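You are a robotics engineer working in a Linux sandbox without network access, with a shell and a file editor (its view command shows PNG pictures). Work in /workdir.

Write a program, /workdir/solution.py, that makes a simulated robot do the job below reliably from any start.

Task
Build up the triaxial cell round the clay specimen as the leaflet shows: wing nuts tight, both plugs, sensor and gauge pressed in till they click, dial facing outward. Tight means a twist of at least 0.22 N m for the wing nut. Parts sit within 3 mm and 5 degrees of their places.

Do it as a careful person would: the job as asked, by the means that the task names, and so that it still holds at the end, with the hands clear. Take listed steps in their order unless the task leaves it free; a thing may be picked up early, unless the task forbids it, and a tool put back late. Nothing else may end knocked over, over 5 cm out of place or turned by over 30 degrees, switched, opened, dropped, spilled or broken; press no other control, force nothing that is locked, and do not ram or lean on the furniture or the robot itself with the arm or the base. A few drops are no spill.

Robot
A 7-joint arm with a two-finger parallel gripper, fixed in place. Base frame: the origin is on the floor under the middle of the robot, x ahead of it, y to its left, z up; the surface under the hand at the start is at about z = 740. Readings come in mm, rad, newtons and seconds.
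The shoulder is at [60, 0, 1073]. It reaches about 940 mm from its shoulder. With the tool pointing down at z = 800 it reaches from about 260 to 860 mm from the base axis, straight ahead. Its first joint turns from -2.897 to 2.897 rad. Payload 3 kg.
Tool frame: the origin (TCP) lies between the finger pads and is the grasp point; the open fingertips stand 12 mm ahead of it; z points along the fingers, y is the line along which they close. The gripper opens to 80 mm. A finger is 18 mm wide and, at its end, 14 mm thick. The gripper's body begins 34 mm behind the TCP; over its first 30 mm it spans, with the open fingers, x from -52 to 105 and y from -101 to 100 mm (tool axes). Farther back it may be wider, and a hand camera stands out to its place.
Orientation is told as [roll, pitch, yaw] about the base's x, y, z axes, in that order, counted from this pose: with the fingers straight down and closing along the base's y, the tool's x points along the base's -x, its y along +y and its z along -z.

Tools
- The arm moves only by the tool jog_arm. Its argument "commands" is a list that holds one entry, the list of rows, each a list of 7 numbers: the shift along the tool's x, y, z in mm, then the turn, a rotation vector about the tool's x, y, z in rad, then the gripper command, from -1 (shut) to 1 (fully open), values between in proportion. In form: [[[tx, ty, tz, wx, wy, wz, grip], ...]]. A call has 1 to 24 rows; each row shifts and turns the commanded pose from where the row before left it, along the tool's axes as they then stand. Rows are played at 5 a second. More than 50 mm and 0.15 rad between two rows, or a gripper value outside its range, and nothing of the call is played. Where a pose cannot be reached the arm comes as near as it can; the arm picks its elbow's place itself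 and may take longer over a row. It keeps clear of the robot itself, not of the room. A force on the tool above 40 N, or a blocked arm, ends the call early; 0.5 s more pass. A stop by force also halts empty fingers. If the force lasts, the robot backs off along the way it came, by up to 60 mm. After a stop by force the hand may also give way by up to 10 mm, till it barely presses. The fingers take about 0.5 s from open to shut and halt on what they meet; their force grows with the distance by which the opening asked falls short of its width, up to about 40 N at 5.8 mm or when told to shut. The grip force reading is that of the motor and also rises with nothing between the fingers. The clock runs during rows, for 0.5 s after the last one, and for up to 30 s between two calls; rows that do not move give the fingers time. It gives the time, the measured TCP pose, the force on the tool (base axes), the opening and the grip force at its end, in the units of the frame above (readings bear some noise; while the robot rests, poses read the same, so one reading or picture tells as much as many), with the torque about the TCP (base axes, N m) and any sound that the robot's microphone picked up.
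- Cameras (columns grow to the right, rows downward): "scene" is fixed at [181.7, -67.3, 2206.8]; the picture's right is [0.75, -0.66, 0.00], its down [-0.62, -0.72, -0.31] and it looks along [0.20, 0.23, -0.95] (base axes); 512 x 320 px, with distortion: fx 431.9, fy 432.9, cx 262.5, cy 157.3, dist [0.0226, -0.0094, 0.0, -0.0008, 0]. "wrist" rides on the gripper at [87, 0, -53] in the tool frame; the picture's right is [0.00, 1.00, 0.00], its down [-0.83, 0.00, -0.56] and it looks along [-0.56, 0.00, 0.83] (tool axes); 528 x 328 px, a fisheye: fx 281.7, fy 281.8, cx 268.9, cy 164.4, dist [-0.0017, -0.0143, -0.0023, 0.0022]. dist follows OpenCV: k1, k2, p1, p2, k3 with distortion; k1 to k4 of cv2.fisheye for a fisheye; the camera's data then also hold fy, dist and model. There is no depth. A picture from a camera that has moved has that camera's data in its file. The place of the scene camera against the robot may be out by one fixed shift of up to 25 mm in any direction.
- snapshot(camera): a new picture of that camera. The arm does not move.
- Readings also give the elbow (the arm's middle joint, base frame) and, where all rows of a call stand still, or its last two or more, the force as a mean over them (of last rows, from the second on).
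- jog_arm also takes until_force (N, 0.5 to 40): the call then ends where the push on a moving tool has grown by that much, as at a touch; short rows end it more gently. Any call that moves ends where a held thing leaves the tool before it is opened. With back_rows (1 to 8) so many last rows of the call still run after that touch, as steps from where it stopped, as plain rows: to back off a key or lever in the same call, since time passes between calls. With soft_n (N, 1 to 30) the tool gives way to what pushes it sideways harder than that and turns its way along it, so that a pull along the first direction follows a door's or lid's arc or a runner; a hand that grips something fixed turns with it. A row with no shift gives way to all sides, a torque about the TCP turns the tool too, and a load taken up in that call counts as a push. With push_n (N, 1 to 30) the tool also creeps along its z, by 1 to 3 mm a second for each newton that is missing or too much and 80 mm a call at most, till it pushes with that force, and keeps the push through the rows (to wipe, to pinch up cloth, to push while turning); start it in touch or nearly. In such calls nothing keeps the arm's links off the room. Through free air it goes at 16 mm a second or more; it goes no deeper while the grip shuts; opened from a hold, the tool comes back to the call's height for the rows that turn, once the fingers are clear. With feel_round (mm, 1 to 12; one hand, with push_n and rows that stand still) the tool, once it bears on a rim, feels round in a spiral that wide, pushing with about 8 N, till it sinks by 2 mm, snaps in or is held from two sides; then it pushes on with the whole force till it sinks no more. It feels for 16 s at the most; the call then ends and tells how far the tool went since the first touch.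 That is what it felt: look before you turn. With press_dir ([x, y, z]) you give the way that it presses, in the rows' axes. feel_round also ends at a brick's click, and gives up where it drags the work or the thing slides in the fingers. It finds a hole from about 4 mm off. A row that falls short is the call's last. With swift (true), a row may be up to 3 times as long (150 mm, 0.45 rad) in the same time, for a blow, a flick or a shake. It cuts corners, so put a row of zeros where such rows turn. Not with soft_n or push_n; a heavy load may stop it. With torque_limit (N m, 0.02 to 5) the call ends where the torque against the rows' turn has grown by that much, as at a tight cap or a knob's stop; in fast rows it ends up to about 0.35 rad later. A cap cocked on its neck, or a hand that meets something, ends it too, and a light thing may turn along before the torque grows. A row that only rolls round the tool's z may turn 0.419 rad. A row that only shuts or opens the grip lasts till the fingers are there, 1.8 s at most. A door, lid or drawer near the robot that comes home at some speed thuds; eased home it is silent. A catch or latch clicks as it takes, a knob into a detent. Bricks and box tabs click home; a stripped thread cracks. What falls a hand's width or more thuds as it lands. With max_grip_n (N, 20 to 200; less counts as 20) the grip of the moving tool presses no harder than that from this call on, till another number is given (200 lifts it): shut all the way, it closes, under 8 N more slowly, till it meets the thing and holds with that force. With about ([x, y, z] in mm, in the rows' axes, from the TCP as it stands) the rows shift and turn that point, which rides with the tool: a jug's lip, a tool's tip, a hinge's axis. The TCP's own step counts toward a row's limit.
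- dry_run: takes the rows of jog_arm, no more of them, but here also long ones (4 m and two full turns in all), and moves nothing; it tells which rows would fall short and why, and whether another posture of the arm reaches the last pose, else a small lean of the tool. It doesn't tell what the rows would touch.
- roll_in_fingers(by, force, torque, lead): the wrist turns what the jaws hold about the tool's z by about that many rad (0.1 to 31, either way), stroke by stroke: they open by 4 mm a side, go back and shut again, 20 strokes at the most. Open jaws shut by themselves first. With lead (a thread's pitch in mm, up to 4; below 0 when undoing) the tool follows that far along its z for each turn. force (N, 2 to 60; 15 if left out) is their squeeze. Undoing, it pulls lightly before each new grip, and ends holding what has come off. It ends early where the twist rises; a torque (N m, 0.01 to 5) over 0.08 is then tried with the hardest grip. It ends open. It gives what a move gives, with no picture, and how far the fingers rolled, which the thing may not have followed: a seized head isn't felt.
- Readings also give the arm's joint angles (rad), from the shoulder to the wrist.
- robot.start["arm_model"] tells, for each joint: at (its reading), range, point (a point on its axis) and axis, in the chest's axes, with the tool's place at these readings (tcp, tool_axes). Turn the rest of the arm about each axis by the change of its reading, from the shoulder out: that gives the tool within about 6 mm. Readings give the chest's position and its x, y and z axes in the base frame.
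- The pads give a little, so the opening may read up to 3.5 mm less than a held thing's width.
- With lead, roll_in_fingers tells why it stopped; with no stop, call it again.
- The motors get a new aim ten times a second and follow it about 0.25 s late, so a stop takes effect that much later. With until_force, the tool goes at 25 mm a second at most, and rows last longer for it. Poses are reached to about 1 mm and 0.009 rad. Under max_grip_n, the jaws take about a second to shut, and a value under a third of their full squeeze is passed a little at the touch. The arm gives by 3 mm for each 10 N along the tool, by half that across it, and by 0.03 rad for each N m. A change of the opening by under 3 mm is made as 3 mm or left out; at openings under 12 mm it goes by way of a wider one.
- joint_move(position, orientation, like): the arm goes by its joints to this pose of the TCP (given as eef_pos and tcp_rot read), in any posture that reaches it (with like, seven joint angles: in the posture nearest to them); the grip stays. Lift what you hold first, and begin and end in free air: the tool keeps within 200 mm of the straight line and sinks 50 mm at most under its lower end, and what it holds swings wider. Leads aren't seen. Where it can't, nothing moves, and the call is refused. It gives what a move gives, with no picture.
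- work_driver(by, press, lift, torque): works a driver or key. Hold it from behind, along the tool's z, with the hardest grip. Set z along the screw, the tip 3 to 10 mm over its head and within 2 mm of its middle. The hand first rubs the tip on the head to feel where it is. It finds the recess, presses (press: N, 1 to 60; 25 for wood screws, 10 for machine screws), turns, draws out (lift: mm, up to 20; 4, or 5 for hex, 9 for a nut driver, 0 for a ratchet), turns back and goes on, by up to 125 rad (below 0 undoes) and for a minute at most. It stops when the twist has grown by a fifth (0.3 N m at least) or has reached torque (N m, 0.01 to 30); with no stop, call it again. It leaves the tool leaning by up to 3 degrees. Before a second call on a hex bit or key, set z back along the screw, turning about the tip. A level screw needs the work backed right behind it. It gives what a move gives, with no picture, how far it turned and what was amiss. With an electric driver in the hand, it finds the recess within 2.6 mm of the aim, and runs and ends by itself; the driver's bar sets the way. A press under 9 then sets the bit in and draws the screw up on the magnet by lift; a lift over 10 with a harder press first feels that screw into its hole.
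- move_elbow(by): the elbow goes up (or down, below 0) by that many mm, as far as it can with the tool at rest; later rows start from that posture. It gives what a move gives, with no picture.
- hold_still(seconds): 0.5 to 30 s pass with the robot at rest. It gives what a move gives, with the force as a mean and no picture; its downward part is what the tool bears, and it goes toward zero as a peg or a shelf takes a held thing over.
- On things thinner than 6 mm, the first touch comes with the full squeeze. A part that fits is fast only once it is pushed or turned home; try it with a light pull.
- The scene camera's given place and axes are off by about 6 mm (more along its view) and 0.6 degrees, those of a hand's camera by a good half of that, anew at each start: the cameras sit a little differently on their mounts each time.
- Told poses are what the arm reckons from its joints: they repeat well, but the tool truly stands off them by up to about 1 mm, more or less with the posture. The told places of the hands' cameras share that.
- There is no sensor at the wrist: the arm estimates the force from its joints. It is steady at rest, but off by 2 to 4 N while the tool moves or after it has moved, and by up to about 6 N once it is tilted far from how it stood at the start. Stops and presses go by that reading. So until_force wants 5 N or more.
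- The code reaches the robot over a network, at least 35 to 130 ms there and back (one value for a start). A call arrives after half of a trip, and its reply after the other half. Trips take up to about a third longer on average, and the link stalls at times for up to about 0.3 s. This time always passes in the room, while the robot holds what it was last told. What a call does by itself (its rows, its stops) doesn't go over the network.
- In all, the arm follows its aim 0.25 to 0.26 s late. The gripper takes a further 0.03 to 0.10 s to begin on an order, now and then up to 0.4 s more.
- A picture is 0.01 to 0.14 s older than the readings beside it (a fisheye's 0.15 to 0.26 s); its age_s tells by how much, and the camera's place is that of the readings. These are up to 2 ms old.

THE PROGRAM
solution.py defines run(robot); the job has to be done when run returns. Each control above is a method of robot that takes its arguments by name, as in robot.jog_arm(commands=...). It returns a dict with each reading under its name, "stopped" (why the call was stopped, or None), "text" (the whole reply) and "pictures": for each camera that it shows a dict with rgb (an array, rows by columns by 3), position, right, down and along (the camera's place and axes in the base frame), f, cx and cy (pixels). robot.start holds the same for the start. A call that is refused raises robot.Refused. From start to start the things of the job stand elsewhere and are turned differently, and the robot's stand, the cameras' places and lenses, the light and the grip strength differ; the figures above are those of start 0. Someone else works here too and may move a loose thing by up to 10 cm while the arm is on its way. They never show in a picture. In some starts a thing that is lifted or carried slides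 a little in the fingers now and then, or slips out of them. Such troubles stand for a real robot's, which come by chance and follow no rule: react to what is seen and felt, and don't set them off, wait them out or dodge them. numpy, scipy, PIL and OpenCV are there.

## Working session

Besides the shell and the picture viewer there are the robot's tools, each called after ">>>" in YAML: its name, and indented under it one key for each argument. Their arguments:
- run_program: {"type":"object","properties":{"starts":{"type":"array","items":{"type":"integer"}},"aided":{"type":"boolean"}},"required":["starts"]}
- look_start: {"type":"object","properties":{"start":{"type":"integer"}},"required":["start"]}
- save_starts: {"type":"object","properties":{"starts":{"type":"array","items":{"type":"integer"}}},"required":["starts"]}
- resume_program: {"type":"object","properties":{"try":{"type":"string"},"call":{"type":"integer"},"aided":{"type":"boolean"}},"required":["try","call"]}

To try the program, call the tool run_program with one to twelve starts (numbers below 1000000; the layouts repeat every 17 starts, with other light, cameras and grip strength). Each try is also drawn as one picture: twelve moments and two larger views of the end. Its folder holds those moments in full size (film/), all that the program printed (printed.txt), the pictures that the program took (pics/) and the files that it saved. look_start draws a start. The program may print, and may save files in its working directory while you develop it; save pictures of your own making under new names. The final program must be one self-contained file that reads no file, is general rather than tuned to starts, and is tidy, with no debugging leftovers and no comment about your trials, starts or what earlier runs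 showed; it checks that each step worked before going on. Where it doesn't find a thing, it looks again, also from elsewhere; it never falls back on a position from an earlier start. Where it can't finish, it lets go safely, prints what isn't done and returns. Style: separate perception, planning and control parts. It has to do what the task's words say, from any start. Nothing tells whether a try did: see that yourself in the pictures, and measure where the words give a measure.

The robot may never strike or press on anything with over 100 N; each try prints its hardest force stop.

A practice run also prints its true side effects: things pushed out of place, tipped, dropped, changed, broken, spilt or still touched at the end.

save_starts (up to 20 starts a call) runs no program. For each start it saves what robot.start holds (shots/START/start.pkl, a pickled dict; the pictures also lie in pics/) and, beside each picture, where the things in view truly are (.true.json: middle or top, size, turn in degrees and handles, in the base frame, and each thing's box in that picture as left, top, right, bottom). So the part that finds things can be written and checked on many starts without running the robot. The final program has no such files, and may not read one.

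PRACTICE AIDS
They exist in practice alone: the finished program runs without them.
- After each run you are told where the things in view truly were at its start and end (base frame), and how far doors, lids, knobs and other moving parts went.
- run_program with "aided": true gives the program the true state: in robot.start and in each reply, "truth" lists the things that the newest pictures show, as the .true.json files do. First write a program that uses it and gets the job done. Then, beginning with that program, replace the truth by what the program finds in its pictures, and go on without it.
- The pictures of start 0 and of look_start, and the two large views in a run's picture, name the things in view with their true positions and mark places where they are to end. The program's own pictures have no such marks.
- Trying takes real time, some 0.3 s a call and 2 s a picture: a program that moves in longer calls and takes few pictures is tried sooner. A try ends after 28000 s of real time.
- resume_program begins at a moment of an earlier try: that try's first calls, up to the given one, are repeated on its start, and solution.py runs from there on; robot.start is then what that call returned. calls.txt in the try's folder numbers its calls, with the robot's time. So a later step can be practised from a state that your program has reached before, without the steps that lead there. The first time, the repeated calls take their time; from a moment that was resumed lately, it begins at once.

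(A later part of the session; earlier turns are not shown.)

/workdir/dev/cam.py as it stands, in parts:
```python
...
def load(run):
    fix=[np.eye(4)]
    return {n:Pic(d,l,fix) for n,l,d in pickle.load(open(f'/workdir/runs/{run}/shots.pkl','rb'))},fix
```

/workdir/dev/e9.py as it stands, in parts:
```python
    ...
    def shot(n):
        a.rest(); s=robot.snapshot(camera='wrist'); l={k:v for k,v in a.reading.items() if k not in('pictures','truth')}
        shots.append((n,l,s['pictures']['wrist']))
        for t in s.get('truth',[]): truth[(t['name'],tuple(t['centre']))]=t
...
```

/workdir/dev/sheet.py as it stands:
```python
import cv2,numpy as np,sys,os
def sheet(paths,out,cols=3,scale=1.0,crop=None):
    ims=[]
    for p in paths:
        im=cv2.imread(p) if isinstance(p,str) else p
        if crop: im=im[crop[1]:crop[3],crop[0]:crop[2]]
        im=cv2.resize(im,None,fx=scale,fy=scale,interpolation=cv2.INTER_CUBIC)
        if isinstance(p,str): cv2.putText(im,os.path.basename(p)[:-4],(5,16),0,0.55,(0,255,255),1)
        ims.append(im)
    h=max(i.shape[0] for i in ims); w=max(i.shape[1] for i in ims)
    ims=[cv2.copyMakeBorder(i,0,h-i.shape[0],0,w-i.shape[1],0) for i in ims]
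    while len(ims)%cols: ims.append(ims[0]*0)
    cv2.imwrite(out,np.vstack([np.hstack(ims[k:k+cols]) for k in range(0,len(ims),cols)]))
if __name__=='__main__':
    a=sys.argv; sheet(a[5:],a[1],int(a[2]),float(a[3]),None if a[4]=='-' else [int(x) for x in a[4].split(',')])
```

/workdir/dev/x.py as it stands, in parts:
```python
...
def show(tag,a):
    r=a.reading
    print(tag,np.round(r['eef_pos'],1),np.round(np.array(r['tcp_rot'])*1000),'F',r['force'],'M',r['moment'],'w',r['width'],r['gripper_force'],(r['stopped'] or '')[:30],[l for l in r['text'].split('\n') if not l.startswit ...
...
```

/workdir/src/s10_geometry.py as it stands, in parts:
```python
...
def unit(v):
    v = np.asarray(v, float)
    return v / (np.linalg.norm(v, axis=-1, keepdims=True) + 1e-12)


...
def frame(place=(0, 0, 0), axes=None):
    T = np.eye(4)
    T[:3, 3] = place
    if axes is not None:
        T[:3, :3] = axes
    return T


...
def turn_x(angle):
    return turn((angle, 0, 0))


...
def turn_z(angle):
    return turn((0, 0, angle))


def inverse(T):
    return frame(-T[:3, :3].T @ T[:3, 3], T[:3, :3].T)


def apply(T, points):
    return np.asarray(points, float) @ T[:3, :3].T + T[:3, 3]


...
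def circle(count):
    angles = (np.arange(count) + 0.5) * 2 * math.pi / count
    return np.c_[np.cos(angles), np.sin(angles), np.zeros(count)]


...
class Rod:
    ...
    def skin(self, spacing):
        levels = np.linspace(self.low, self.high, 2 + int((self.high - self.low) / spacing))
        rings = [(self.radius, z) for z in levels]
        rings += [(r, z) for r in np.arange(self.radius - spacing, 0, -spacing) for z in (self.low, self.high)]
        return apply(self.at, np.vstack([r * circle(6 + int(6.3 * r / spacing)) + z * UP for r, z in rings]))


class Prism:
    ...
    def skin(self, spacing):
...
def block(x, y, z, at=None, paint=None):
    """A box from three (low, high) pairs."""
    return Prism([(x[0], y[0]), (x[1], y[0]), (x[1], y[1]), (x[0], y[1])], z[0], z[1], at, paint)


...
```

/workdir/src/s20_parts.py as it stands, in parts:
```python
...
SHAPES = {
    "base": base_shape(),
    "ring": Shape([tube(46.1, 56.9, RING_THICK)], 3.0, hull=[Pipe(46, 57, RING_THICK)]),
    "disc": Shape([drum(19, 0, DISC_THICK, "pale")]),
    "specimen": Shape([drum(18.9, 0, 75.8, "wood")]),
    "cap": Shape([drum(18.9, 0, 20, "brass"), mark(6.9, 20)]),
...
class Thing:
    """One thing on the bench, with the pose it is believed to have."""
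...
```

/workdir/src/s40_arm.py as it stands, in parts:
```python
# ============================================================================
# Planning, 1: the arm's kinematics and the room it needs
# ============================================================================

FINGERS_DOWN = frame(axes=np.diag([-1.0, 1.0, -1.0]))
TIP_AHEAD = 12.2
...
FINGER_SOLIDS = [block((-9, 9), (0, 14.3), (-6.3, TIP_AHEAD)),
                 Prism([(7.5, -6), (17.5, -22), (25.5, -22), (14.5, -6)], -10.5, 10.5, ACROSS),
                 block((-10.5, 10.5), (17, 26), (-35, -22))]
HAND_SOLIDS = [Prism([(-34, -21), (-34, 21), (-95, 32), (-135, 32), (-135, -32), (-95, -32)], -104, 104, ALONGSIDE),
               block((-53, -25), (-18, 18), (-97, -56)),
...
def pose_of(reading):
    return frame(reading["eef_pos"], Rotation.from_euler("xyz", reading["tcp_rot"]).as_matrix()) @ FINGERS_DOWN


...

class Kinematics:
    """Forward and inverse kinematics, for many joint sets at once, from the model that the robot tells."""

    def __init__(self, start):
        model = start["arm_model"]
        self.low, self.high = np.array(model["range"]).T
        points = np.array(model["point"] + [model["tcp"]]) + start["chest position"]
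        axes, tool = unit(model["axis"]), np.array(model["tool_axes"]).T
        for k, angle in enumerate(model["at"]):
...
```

>>> resume_program:
  try: "019_start64"
  call: 25

```text
start 64: the program ran to its end; ended at 33 s after 3 calls; force stops 0; side effects: none; picture: runs/022_start64/film.png
truly, at the start (base frame, mm): cell base middle [397.0, 402.0, 837.0], turned -46.0 degrees; red sealing ring middle [159.0, 434.0, 759.0], turned -36.0 degrees; porous disc middle [33.0, 480.0, 760.0], turned -36.0 degrees; clay specimen middle [645.0, 231.0, 778.0], turned -134.0 degrees; porous disc middle [74.0, 538.0, 760.0], turned -36.0 degrees; brass loading cap middle [215.0, 289.0, 750.0], turned -118.0 degrees; steel ball middle [327.0, 153.0, 747.0], turned 178.0 degrees; clear cell wall middle [272.0, 554.0, 812.0], turned -87.0 degrees; blue cell head middle [175.0, 784.0, 763.0], turned -82.0 degrees; loading ram middle [486.0, 299.0, 778.0], turned -24.0 degrees; wing nut middle [609.0, 279.0, 749.0], turned -92.0 degrees; wing nut middle [453.0, 90.0, 749.0], turned -3.0 degrees; wing nut middle [527.0, 107.0, 749.0], turned -14.0 degrees; wing nut middle [609.0, -49.0, 749.0], turned -88.0 degrees; yellow vent plug middle [361.0, 119.0, 748.0], turned -42.0 degrees; blue pressure sensor middle [563.0, 36.0, 751.0], turned 164.0 degrees
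truly, at the end (base frame, mm): cell base middle [397.0, 402.0, 837.0], turned -46.0 degrees; red sealing ring middle [159.0, 434.0, 759.0], turned -36.0 degrees; porous disc middle [33.0, 480.0, 760.0], turned -36.0 degrees; clay specimen middle [645.0, 231.0, 778.0], turned -134.0 degrees; porous disc middle [74.0, 538.0, 760.0], turned -36.0 degrees; brass loading cap middle [215.0, 289.0, 750.0], turned -118.0 degrees; steel ball middle [327.0, 153.0, 747.0], turned 178.0 degrees; clear cell wall middle [272.0, 554.0, 812.0], turned -87.0 degrees; blue cell head middle [175.0, 784.0, 763.0], turned -82.0 degrees; loading ram middle [486.0, 299.0, 778.0], turned -24.0 degrees; wing nut middle [609.0, 279.0, 749.0], turned -92.0 degrees; wing nut middle [453.0, 90.0, 749.0], turned -3.0 degrees; wing nut middle [527.0, 107.0, 749.0], turned -14.0 degrees; wing nut middle [609.0, -49.0, 749.0], turned -88.0 degrees; yellow vent plug middle [361.0, 119.0, 748.0], turned -42.0 degrees; blue pressure sensor middle [563.0, 36.0, 751.0], turned 164.0 degrees
[ 1.433 -0.347  0.304  2.525  0.101  1.15  -0.082] [31.0, -30.1, 1397.0]
True
t [-126.4  330.4 1020.2] [   0.  199. 2087.] F [0.0, 0.2, 0.7] M [-0.08, 0.18, -0.08] w 79.7 0.1  ["out of reach, approached as far as the arm can: row 7 (row 7: the arm would meet the robot's body; short by 4.0 mm and 0.017 rad)"]
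[ 2.854 -0.45  -0.735  2.52  -0.295  1.187  0.255] [155.2, 30.0, 1383.9] (3.8362752915187506, 0.007462408113239235)
t [-126.3  330.4 1020.2] [   0.  199. 2087.] F [0.1, 0.2, 0.8] M [-0.07, 0.19, -0.08] w 79.7 0.0  []
(3.9302681985225028, 0.007462408113239235)
```

```bash
cd /workdir && ls runs/022_start64/film | tr '\n' ' '; python3 dev/sheet.py dev/a.png 2 1 - runs/019_start64/film/*11*.png runs/019_start64/pics/000_scene.png shots/10/pics/000_scene.png shots/3/pics/000_scene.png
```

```text
00_26s.png 01_26s.png 02_26s.png 03_32s.png 04_32s.png 05_32s.png 06_32s.png 07_32s.png 08_32s.png 09_33s.png 10_33s.png 11_33s.png 
```

View /workdir/dev/a.png

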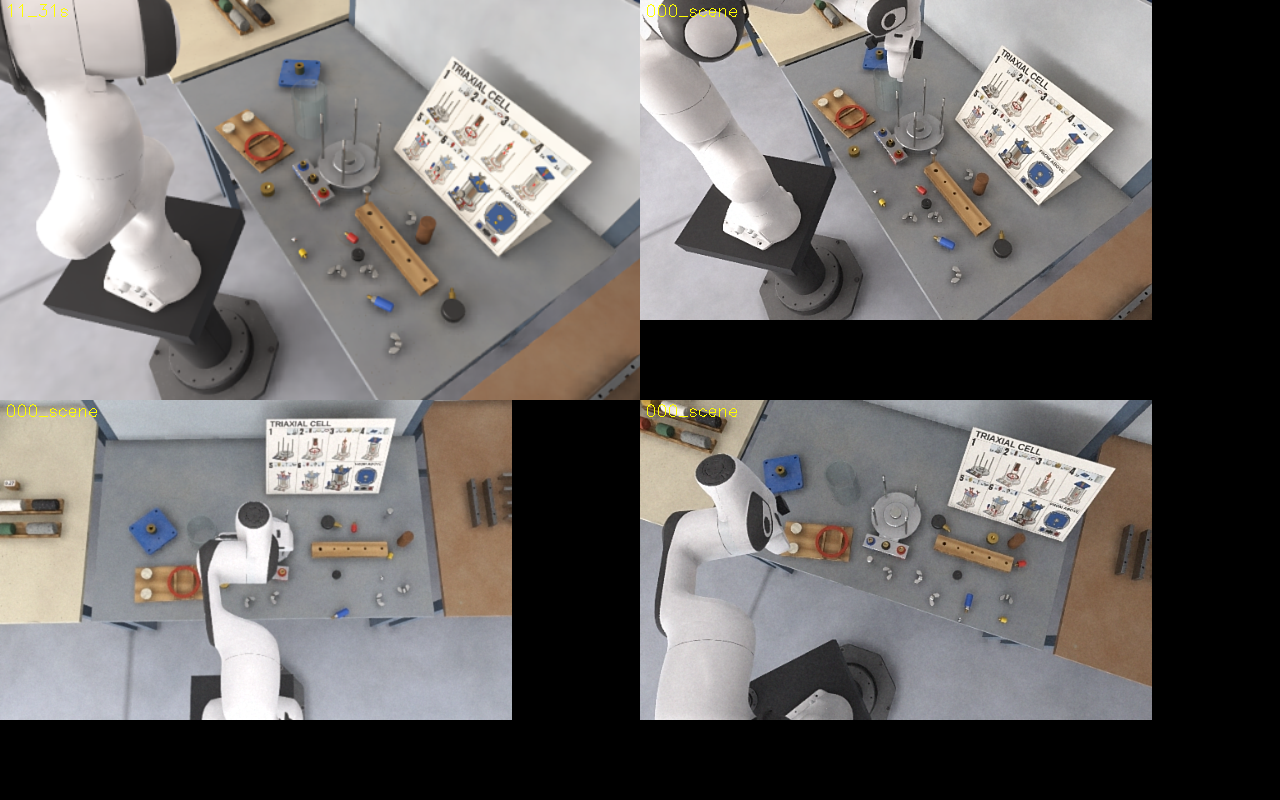

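```bash
cd /workdir && cat > src/s30_picture.py <<'E'
# ============================================================================
# Perception, 1: the wrist camera and its pictures
# ============================================================================

class Camera:
    """The wrist camera: its fisheye lens, its seat on the hand and the colour that it gives to grey."""

    def __init__(self, shot, tool):
        self.focal, self.centre = np.array([shot["f"], shot["fy"]]), np.array([shot["cx"], shot["cy"]])
        self.bend, self.size = np.r_[np.array(shot["dist"])[::-1], 1.0], np.array(shot["rgb"].shape[1::-1])
        axes = Rotation.from_matrix(np.c_[shot["right"], shot["down"], shot["along"]]).as_matrix()
        self.told = self.mount = inverse(tool) @ frame(shot["position"], axes)
        self.grey = np.ones(3, np.float32)

    def pixels(self, points):
        """Where points, given in the camera's frame, show."""
        off_axis = np.hypot(points[..., 0], points[..., 1]) + 1e-9
        angle = np.arctan2(off_axis, points[..., 2])
        scale = angle * np.polyval(self.bend, np.minimum(angle, 1.3) ** 2) / off_axis
        return points[..., :2] * scale[..., None] * self.focal + self.centre

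    def rays(self, pixels):
        flat = (np.asarray(pixels, float) - self.centre) / self.focal
        bent = np.linalg.norm(flat, axis=-1, keepdims=True) + 1e-12
        angle = bent
        for _ in range(6):
            angle = bent / np.polyval(self.bend, angle ** 2)
        return np.concatenate([flat / bent * np.sin(angle), np.cos(angle)], -1)

    def hand_mask(self, opening):
        """Which pixels look past the hand."""
        mask = np.zeros(self.size[::-1], np.uint8)
        mask[3:-3, 3:-3] = 1
        corners = np.mgrid[0:self.size[1], 0:self.size[0]][::-1].transpose(1, 2, 0)
        mask[np.linalg.norm((corners - self.centre) / self.focal, axis=-1) > 1.03] = 0
        for solid in FINGER_OUTLINE:
            for side in (1, -1):
                points = (solid.skin(4.0) + (0, opening / 2, 0)) * (1, side, 1)
                pixels = self.pixels(apply(inverse(self.mount), points))
                cv2.fillConvexPoly(mask, cv2.convexHull(np.rint(pixels).astype(np.int32)), 0)
        return cv2.erode(mask, np.ones((7, 7), np.uint8))


def sample(image, pixels, method=cv2.INTER_LINEAR):
    """The image's values at pixels given as an array of any shape."""
    flat = np.asarray(pixels, np.float32).reshape(-1, 2)
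    padded = np.zeros((len(flat) // 512 + 1, 512, 2), np.float32)
    padded.reshape(-1, 2)[:len(flat)] = flat
    values = cv2.remap(image, padded, None, method, borderMode=cv2.BORDER_CONSTANT)
    return values.reshape((-1,) + image.shape[2:])[:len(flat)].reshape(np.shape(pixels)[:-1] + image.shape[2:])


class Picture:
    """One picture of the wrist camera, with the pose that the tool had."""

    def __init__(self, camera, rgb, tool, opening):
        self.camera, self.tool, self.opening = camera, tool, opening
        self.rgb = rgb.astype(np.float32)
        self.free = camera.hand_mask(opening)
        self.tones = np.log(cv2.GaussianBlur(self.rgb, (0, 0), 0.6) + 25)

    @property
    def pose(self):
        return self.tool @ self.camera.mount

    @property
    def eye(self):
        return self.pose[:3, 3]

    def project(self, points):
        return self.camera.pixels(apply(inverse(self.pose), points))

    def shows(self, pixels):
        return sample(self.free, pixels, cv2.INTER_NEAREST) > 0

    def colours(self, pixels):
        return sample(self.rgb, pixels) / self.camera.grey
E
python3 - <<'E'
s=open('/workdir/src/s40_arm.py').read()
i=s.index('FINGERS_DOWN = '); j=s.index('class Kinematics')
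hand=s[i:j]
hand=hand.replace('HAND_SOLIDS = [','FINGER_OUTLINE = [block((-9, 9), (0, 14.3), (-6.3, 9.4))] + FINGER_SOLIDS[1:]\nHAND_SOLIDS = [')
open('/workdir/src/s25_hand.py','w').write('''# ============================================================================
# The hand: its poses and its bulk, in the tool's frame
# ============================================================================

'''+hand.rstrip()+'\n')
open('/workdir/src/s40_arm.py','w').write(s[:i]+s[j:])
E
cat > dev/lib.py <<'E'
import glob,pickle,sys,time,os
for f in sorted(glob.glob('/workdir/src/s*.py')): exec(compile(open(f).read(),f,'exec'))
sys.path.insert(0,'/workdir/dev')
from sheet import sheet
np.set_printoptions(precision=2,suppress=True,linewidth=170)
def survey_of(n):
    shots,truth,start=pickle.load(open(glob.glob(f'/workdir/runs/*_start{n}/survey.pkl')[0],'rb'))
    cam=Camera(start['pictures']['wrist'],pose_of(start))
    return cam,{k:Picture(cam,d['rgb'],pose_of(l),l['width']) for k,l,d in shots},truth,start
E
cat > dev/v1.py <<'E'
exec(open('/workdir/dev/lib.py').read())
ims=[]
for n in map(int,sys.argv[1:]):
    cam,P,truth,start=survey_of(n)
    g=np.mgrid[0:1000:2.,-800:950:2.,750:751].transpose(1,2,3,0)[:,:,0]
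    S=W=0;C=0
    for k,p in P.items():
        if k[0]=='w': continue
        uv=p.project(g); ok=p.shows(uv)
        bg=np.stack([cv2.medianBlur(p.rgb.astype(np.uint8)[...,c].copy(),51) for c in range(3)],-1).astype(np.float32)
        d=np.abs(p.tones-np.log(bg+25)).max(-1)
        v=p.eye-g; r=np.linalg.norm(v,axis=-1); w=ok*(v[...,2]/r)**4*(300/r)**2
        S=S+w*np.minimum(sample(d,uv),0.35); W=W+w; C=C+w[...,None]*sample(p.rgb,uv)
    S=S/(W+1e-6); C=C/(W[...,None]+1e-6)
    ims+=[np.clip(C[...,::-1]*1.3,0,255).astype(np.uint8),cv2.cvtColor(np.clip(S*900,0,255).astype(np.uint8),cv2.COLOR_GRAY2BGR)]
sheet(ims,'/workdir/dev/a.png',2)
E
python3 dev/v1.py 53 62 57
```

```text
(no output)
```

View /workdir/dev/a.png

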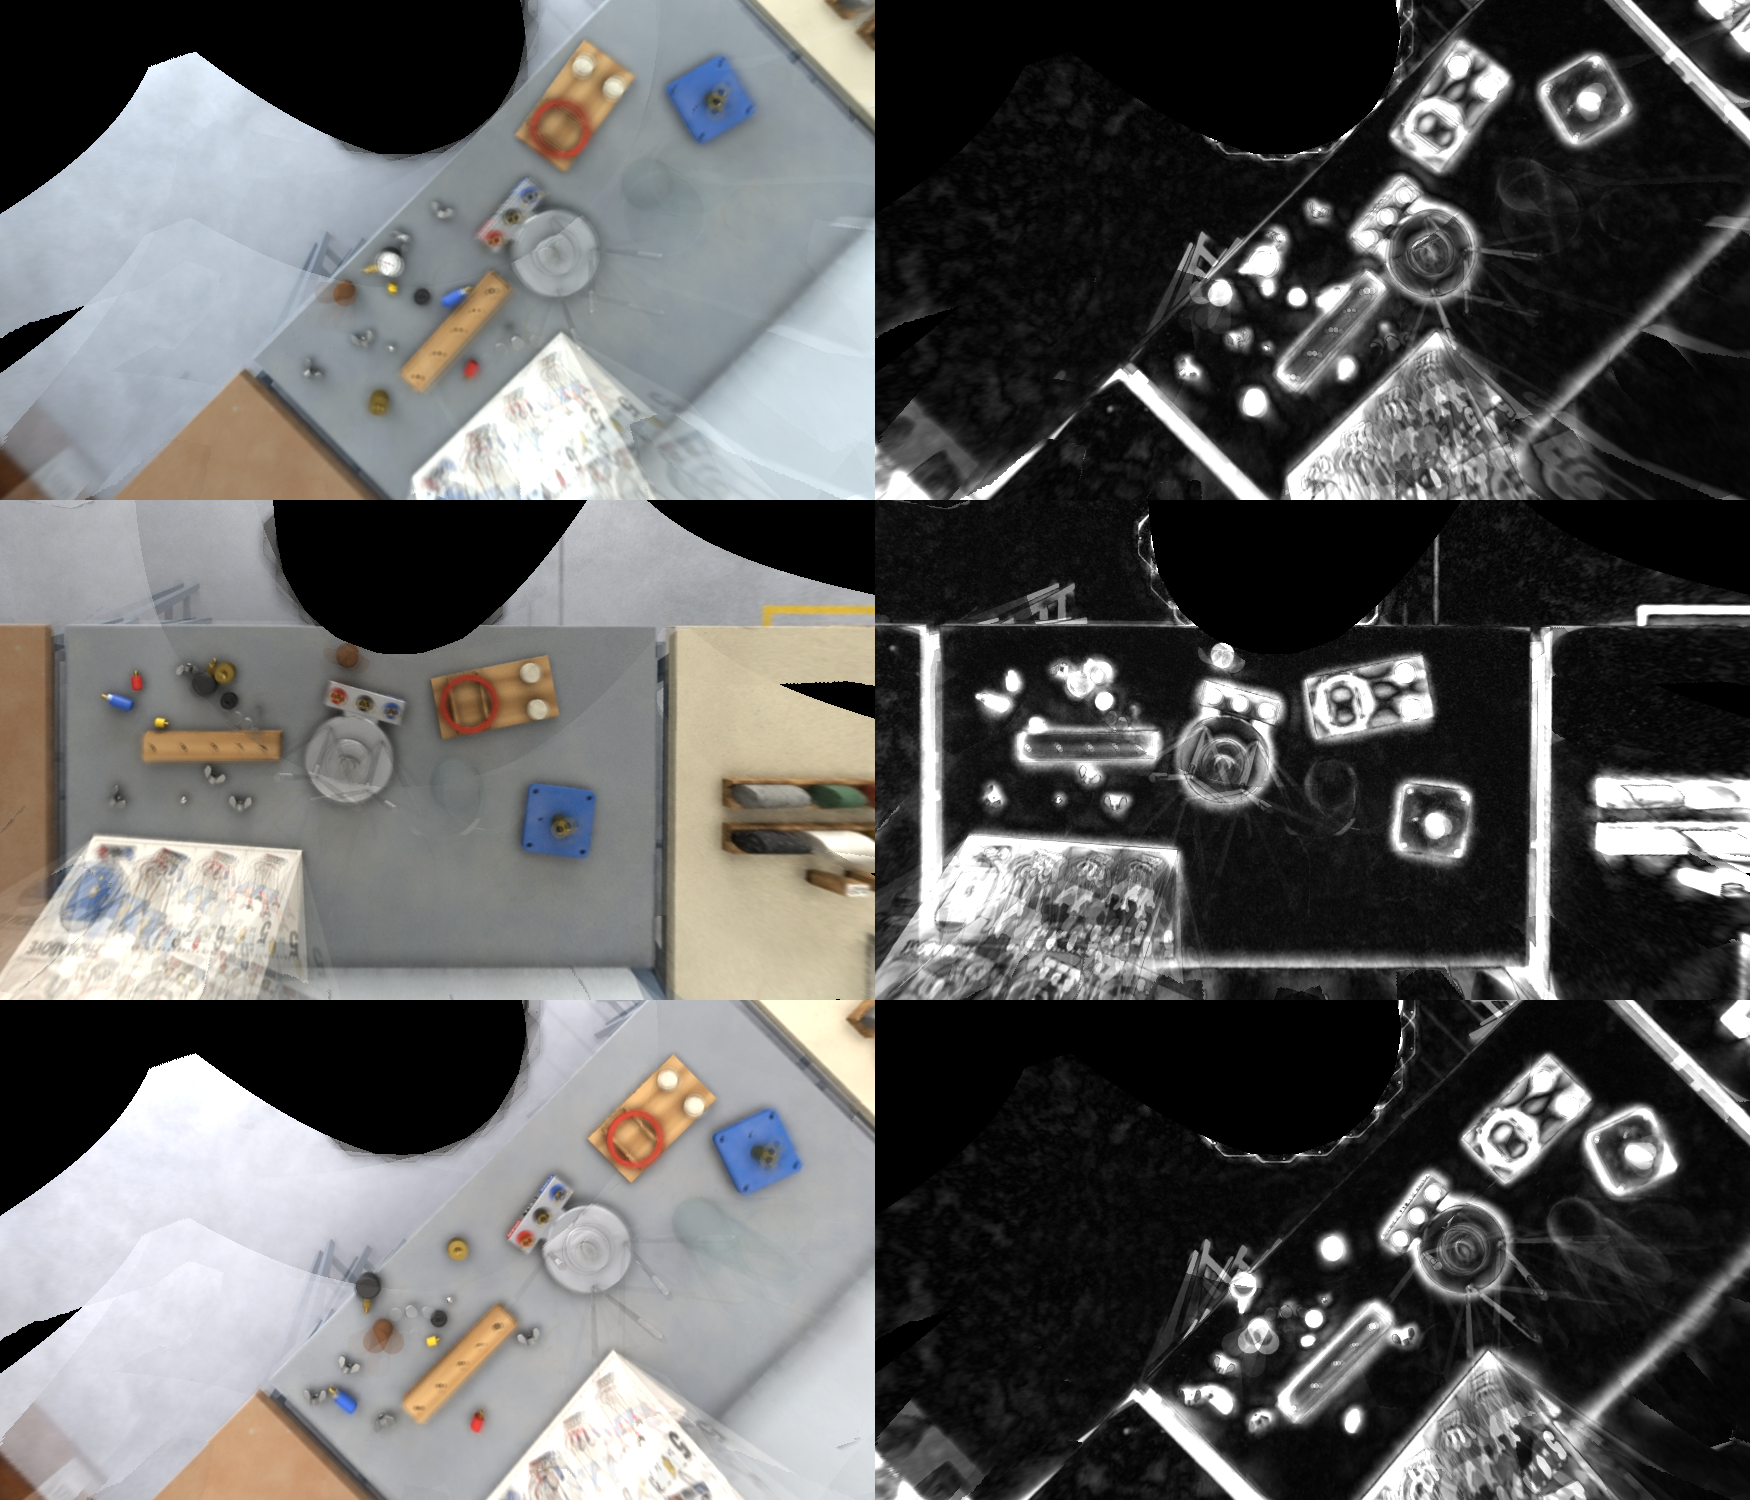

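```bash
cd /workdir && cat >> dev/lib.py <<'E'
NAMES={'cell base':'base','red sealing ring':'ring','porous disc':'disc','clay specimen':'specimen','brass loading cap':'cap','steel ball':'ball','clear cell wall':'wall','blue cell head':'head','loading ram':'ram','wing nut':'nut','yellow vent plug':'vent plug','blue pressure sensor':'sensor','pressure gauge':'gauge','red blanking plug':'red plug','ball holder':'holder','ribbed parts board':'tray'}
def true_things(truth):
    out=[]
    for t in truth:
        k=NAMES.get(t['name'])
        if k is None: continue
        c=np.array(t['centre']); y=math.radians(t['yaw']); sh=SHAPES[k]
        if t['tilt']>45: R=turn_z(y if k in('nut','gauge') else y-math.pi/2)@turn_x(math.pi/2)
        else: R=turn_z(y)
        T=frame(c)@R@frame(-sh.middle)
        if any(o.kind==k and np.linalg.norm(o.middle-c)<5 for o in out): continue
        out.append(Thing(k,T))
    return out
STARTS=[n for n in range(51,68) if n!=64]
E
cat > dev/v2.py <<'E'
exec(open('/workdir/dev/lib.py').read())
import collections
S=collections.defaultdict(list)
for n in STARTS:
    cam,P,truth,start=survey_of(n); T=true_things(truth)
    if n==51: print(set(t['name'] for t in truth))
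    b=[t for t in T if t.kind=='base'][0]
    g=np.vstack([b.pose[:3,3]+r*circle(60) for r in (160,220)]); 
    G=np.vstack([p.colours(p.project(g))[p.shows(p.project(g))] for p in P.values()]); grey=np.median(G,0); print(n,grey.round(),end='; ')
    for t in T:
        pts={'ring':[('ring',(51,0,5))],'disc':[('disc',(0,0,7))],'specimen':[('clay',(0,0,76))],'cap':[('cap',(13,0,20))],'head':[('head',(35,20,18)),('bush',(11,0,46))],'vent plug':[('yellow',(0,0,17))],'red plug':[('red',(0,0,24))],'sensor':[('sensor',(0,0,42))],'gauge':[('gauge',(0,11,54))],'holder':[('holder',(0,0,8))],'base':[('plate',(0,65,22)),('pred',(55,-129,22.5)),('pblue',(-55,-129,22.5))],'nut':[('nut',(0,0,6))],'ram':[('ram',(0,0,76))],'ball':[('ball',(0,0,3))],'wall':[('wall',(0,0,10))]}.get(t.kind,[])
        if t.kind=='ring': pts.append(('tray',(0,90,-10)))
        for name,q in pts:
            X=apply(t.pose,q)
            for p in P.values():
                v=unit(p.eye-X); uv=p.project(X[None])
                if v[2]>0.8 and p.shows(uv)[0]:
                    c=np.log((p.colours(uv)[0]+8)/(grey+8)); S[name].append((c[0]-c[1],c[2]-c[1],c.max()))
print()
for k,v in S.items(): print(f'{k:8}',len(v),'a',np.percentile(v,[10,50,90],axis=0)[:,0],'b',np.percentile(v,[10,50,90],axis=0)[:,1],'L',np.percentile(v,[10,50,90],axis=0)[:,2])
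E
python3 dev/v2.py
```

```text
{'steel ball', 'pressure gauge', 'loading ram', 'yellow vent plug', 'brass loading cap', 'blue cell head', 'cell base', 'clay specimen', 'clear cell wall', 'blue pressure sensor', 'red sealing ring', 'porous disc', 'wing nut'}
51 [105. 112. 118.]; 52 [119. 127. 138.]; 53 [105. 109. 110.]; 54 [ 98.  96. 100.]; 55 [84. 87. 87.]; 56 [107. 107. 101.]; 57 [131. 130. 130.]; 58 [98. 99. 95.]; 59 [132. 141. 150.]; 60 [ 94. 100. 105.]; 61 [ 93.  97. 100.]; 62 [89. 89. 87.]; 63 [ 90. 100. 107.]; 65 [118. 128. 142.]; 66 [79. 78. 72.]; 67 [114. 121. 133.]; 
plate    56 a [-0.01  0.    0.02] b [-0.01  0.01  0.03] L [0.04 0.25 0.38]
pred     72 a [0.26 0.92 1.04] b [-0.51 -0.1  -0.03] L [0.01 0.16 0.32]
pblue    72 a [-0.38 -0.26  0.01] b [0.05 0.49 0.61] L [-0.14  0.06  0.22]
ring     73 a [0.76 0.92 0.95] b [-0.28 -0.24 -0.22] L [0.12 0.25 0.38]
tray     62 a [-0.02  0.    0.01] b [-0.02 -0.    0.01] L [-0.11 -0.02  0.11]
disc     102 a [0.03 0.05 0.06] b [-0.12 -0.11 -0.1 ] L [0.43 0.5  0.64]
clay     20 a [0.31 0.33 0.35] b [-0.33 -0.31 -0.29] L [-0.19 -0.13 -0.04]
cap      54 a [0.19 0.2  0.22] b [-0.66 -0.63 -0.6 ] L [0.   0.18 0.33]
ball     39 a [-0.01  0.    0.03] b [-0.02  0.    0.02] L [-0.03  0.28  0.56]
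wall     38 a [-0.06 -0.04 -0.01] b [-0.01  0.01  0.02] L [-0.07  0.03  0.1 ]
ram      19 a [-0.01  0.02  0.04] b [-0.04 -0.02 -0.01] L [-0.08  0.12  0.31]
nut      194 a [-0.    0.01  0.03] b [-0.03 -0.02  0.  ] L [-0.25  0.15  0.42]
yellow   57 a [0.16 0.19 0.2 ] b [-1.33 -1.17 -0.91] L [0.21 0.53 0.71]
sensor   35 a [-0.44 -0.39 -0.33] b [0.56 0.6  0.63] L [-0.04  0.33  0.49]
gauge    36 a [0.01 0.02 0.04] b [-0.04 -0.01  0.01] L [-0.86 -0.73 -0.61]
head     12 a [-0.34 -0.3  -0.28] b [0.38 0.42 0.43] L [0.07 0.15 0.21]
bush     10 a [0.02 0.2  0.22] b [-0.65 -0.6   0.02] L [-0.18  0.1   0.23]
red      7 a [1.04 1.06 1.1 ] b [-0.1  -0.07 -0.06] L [0.34 0.36 0.42]
```

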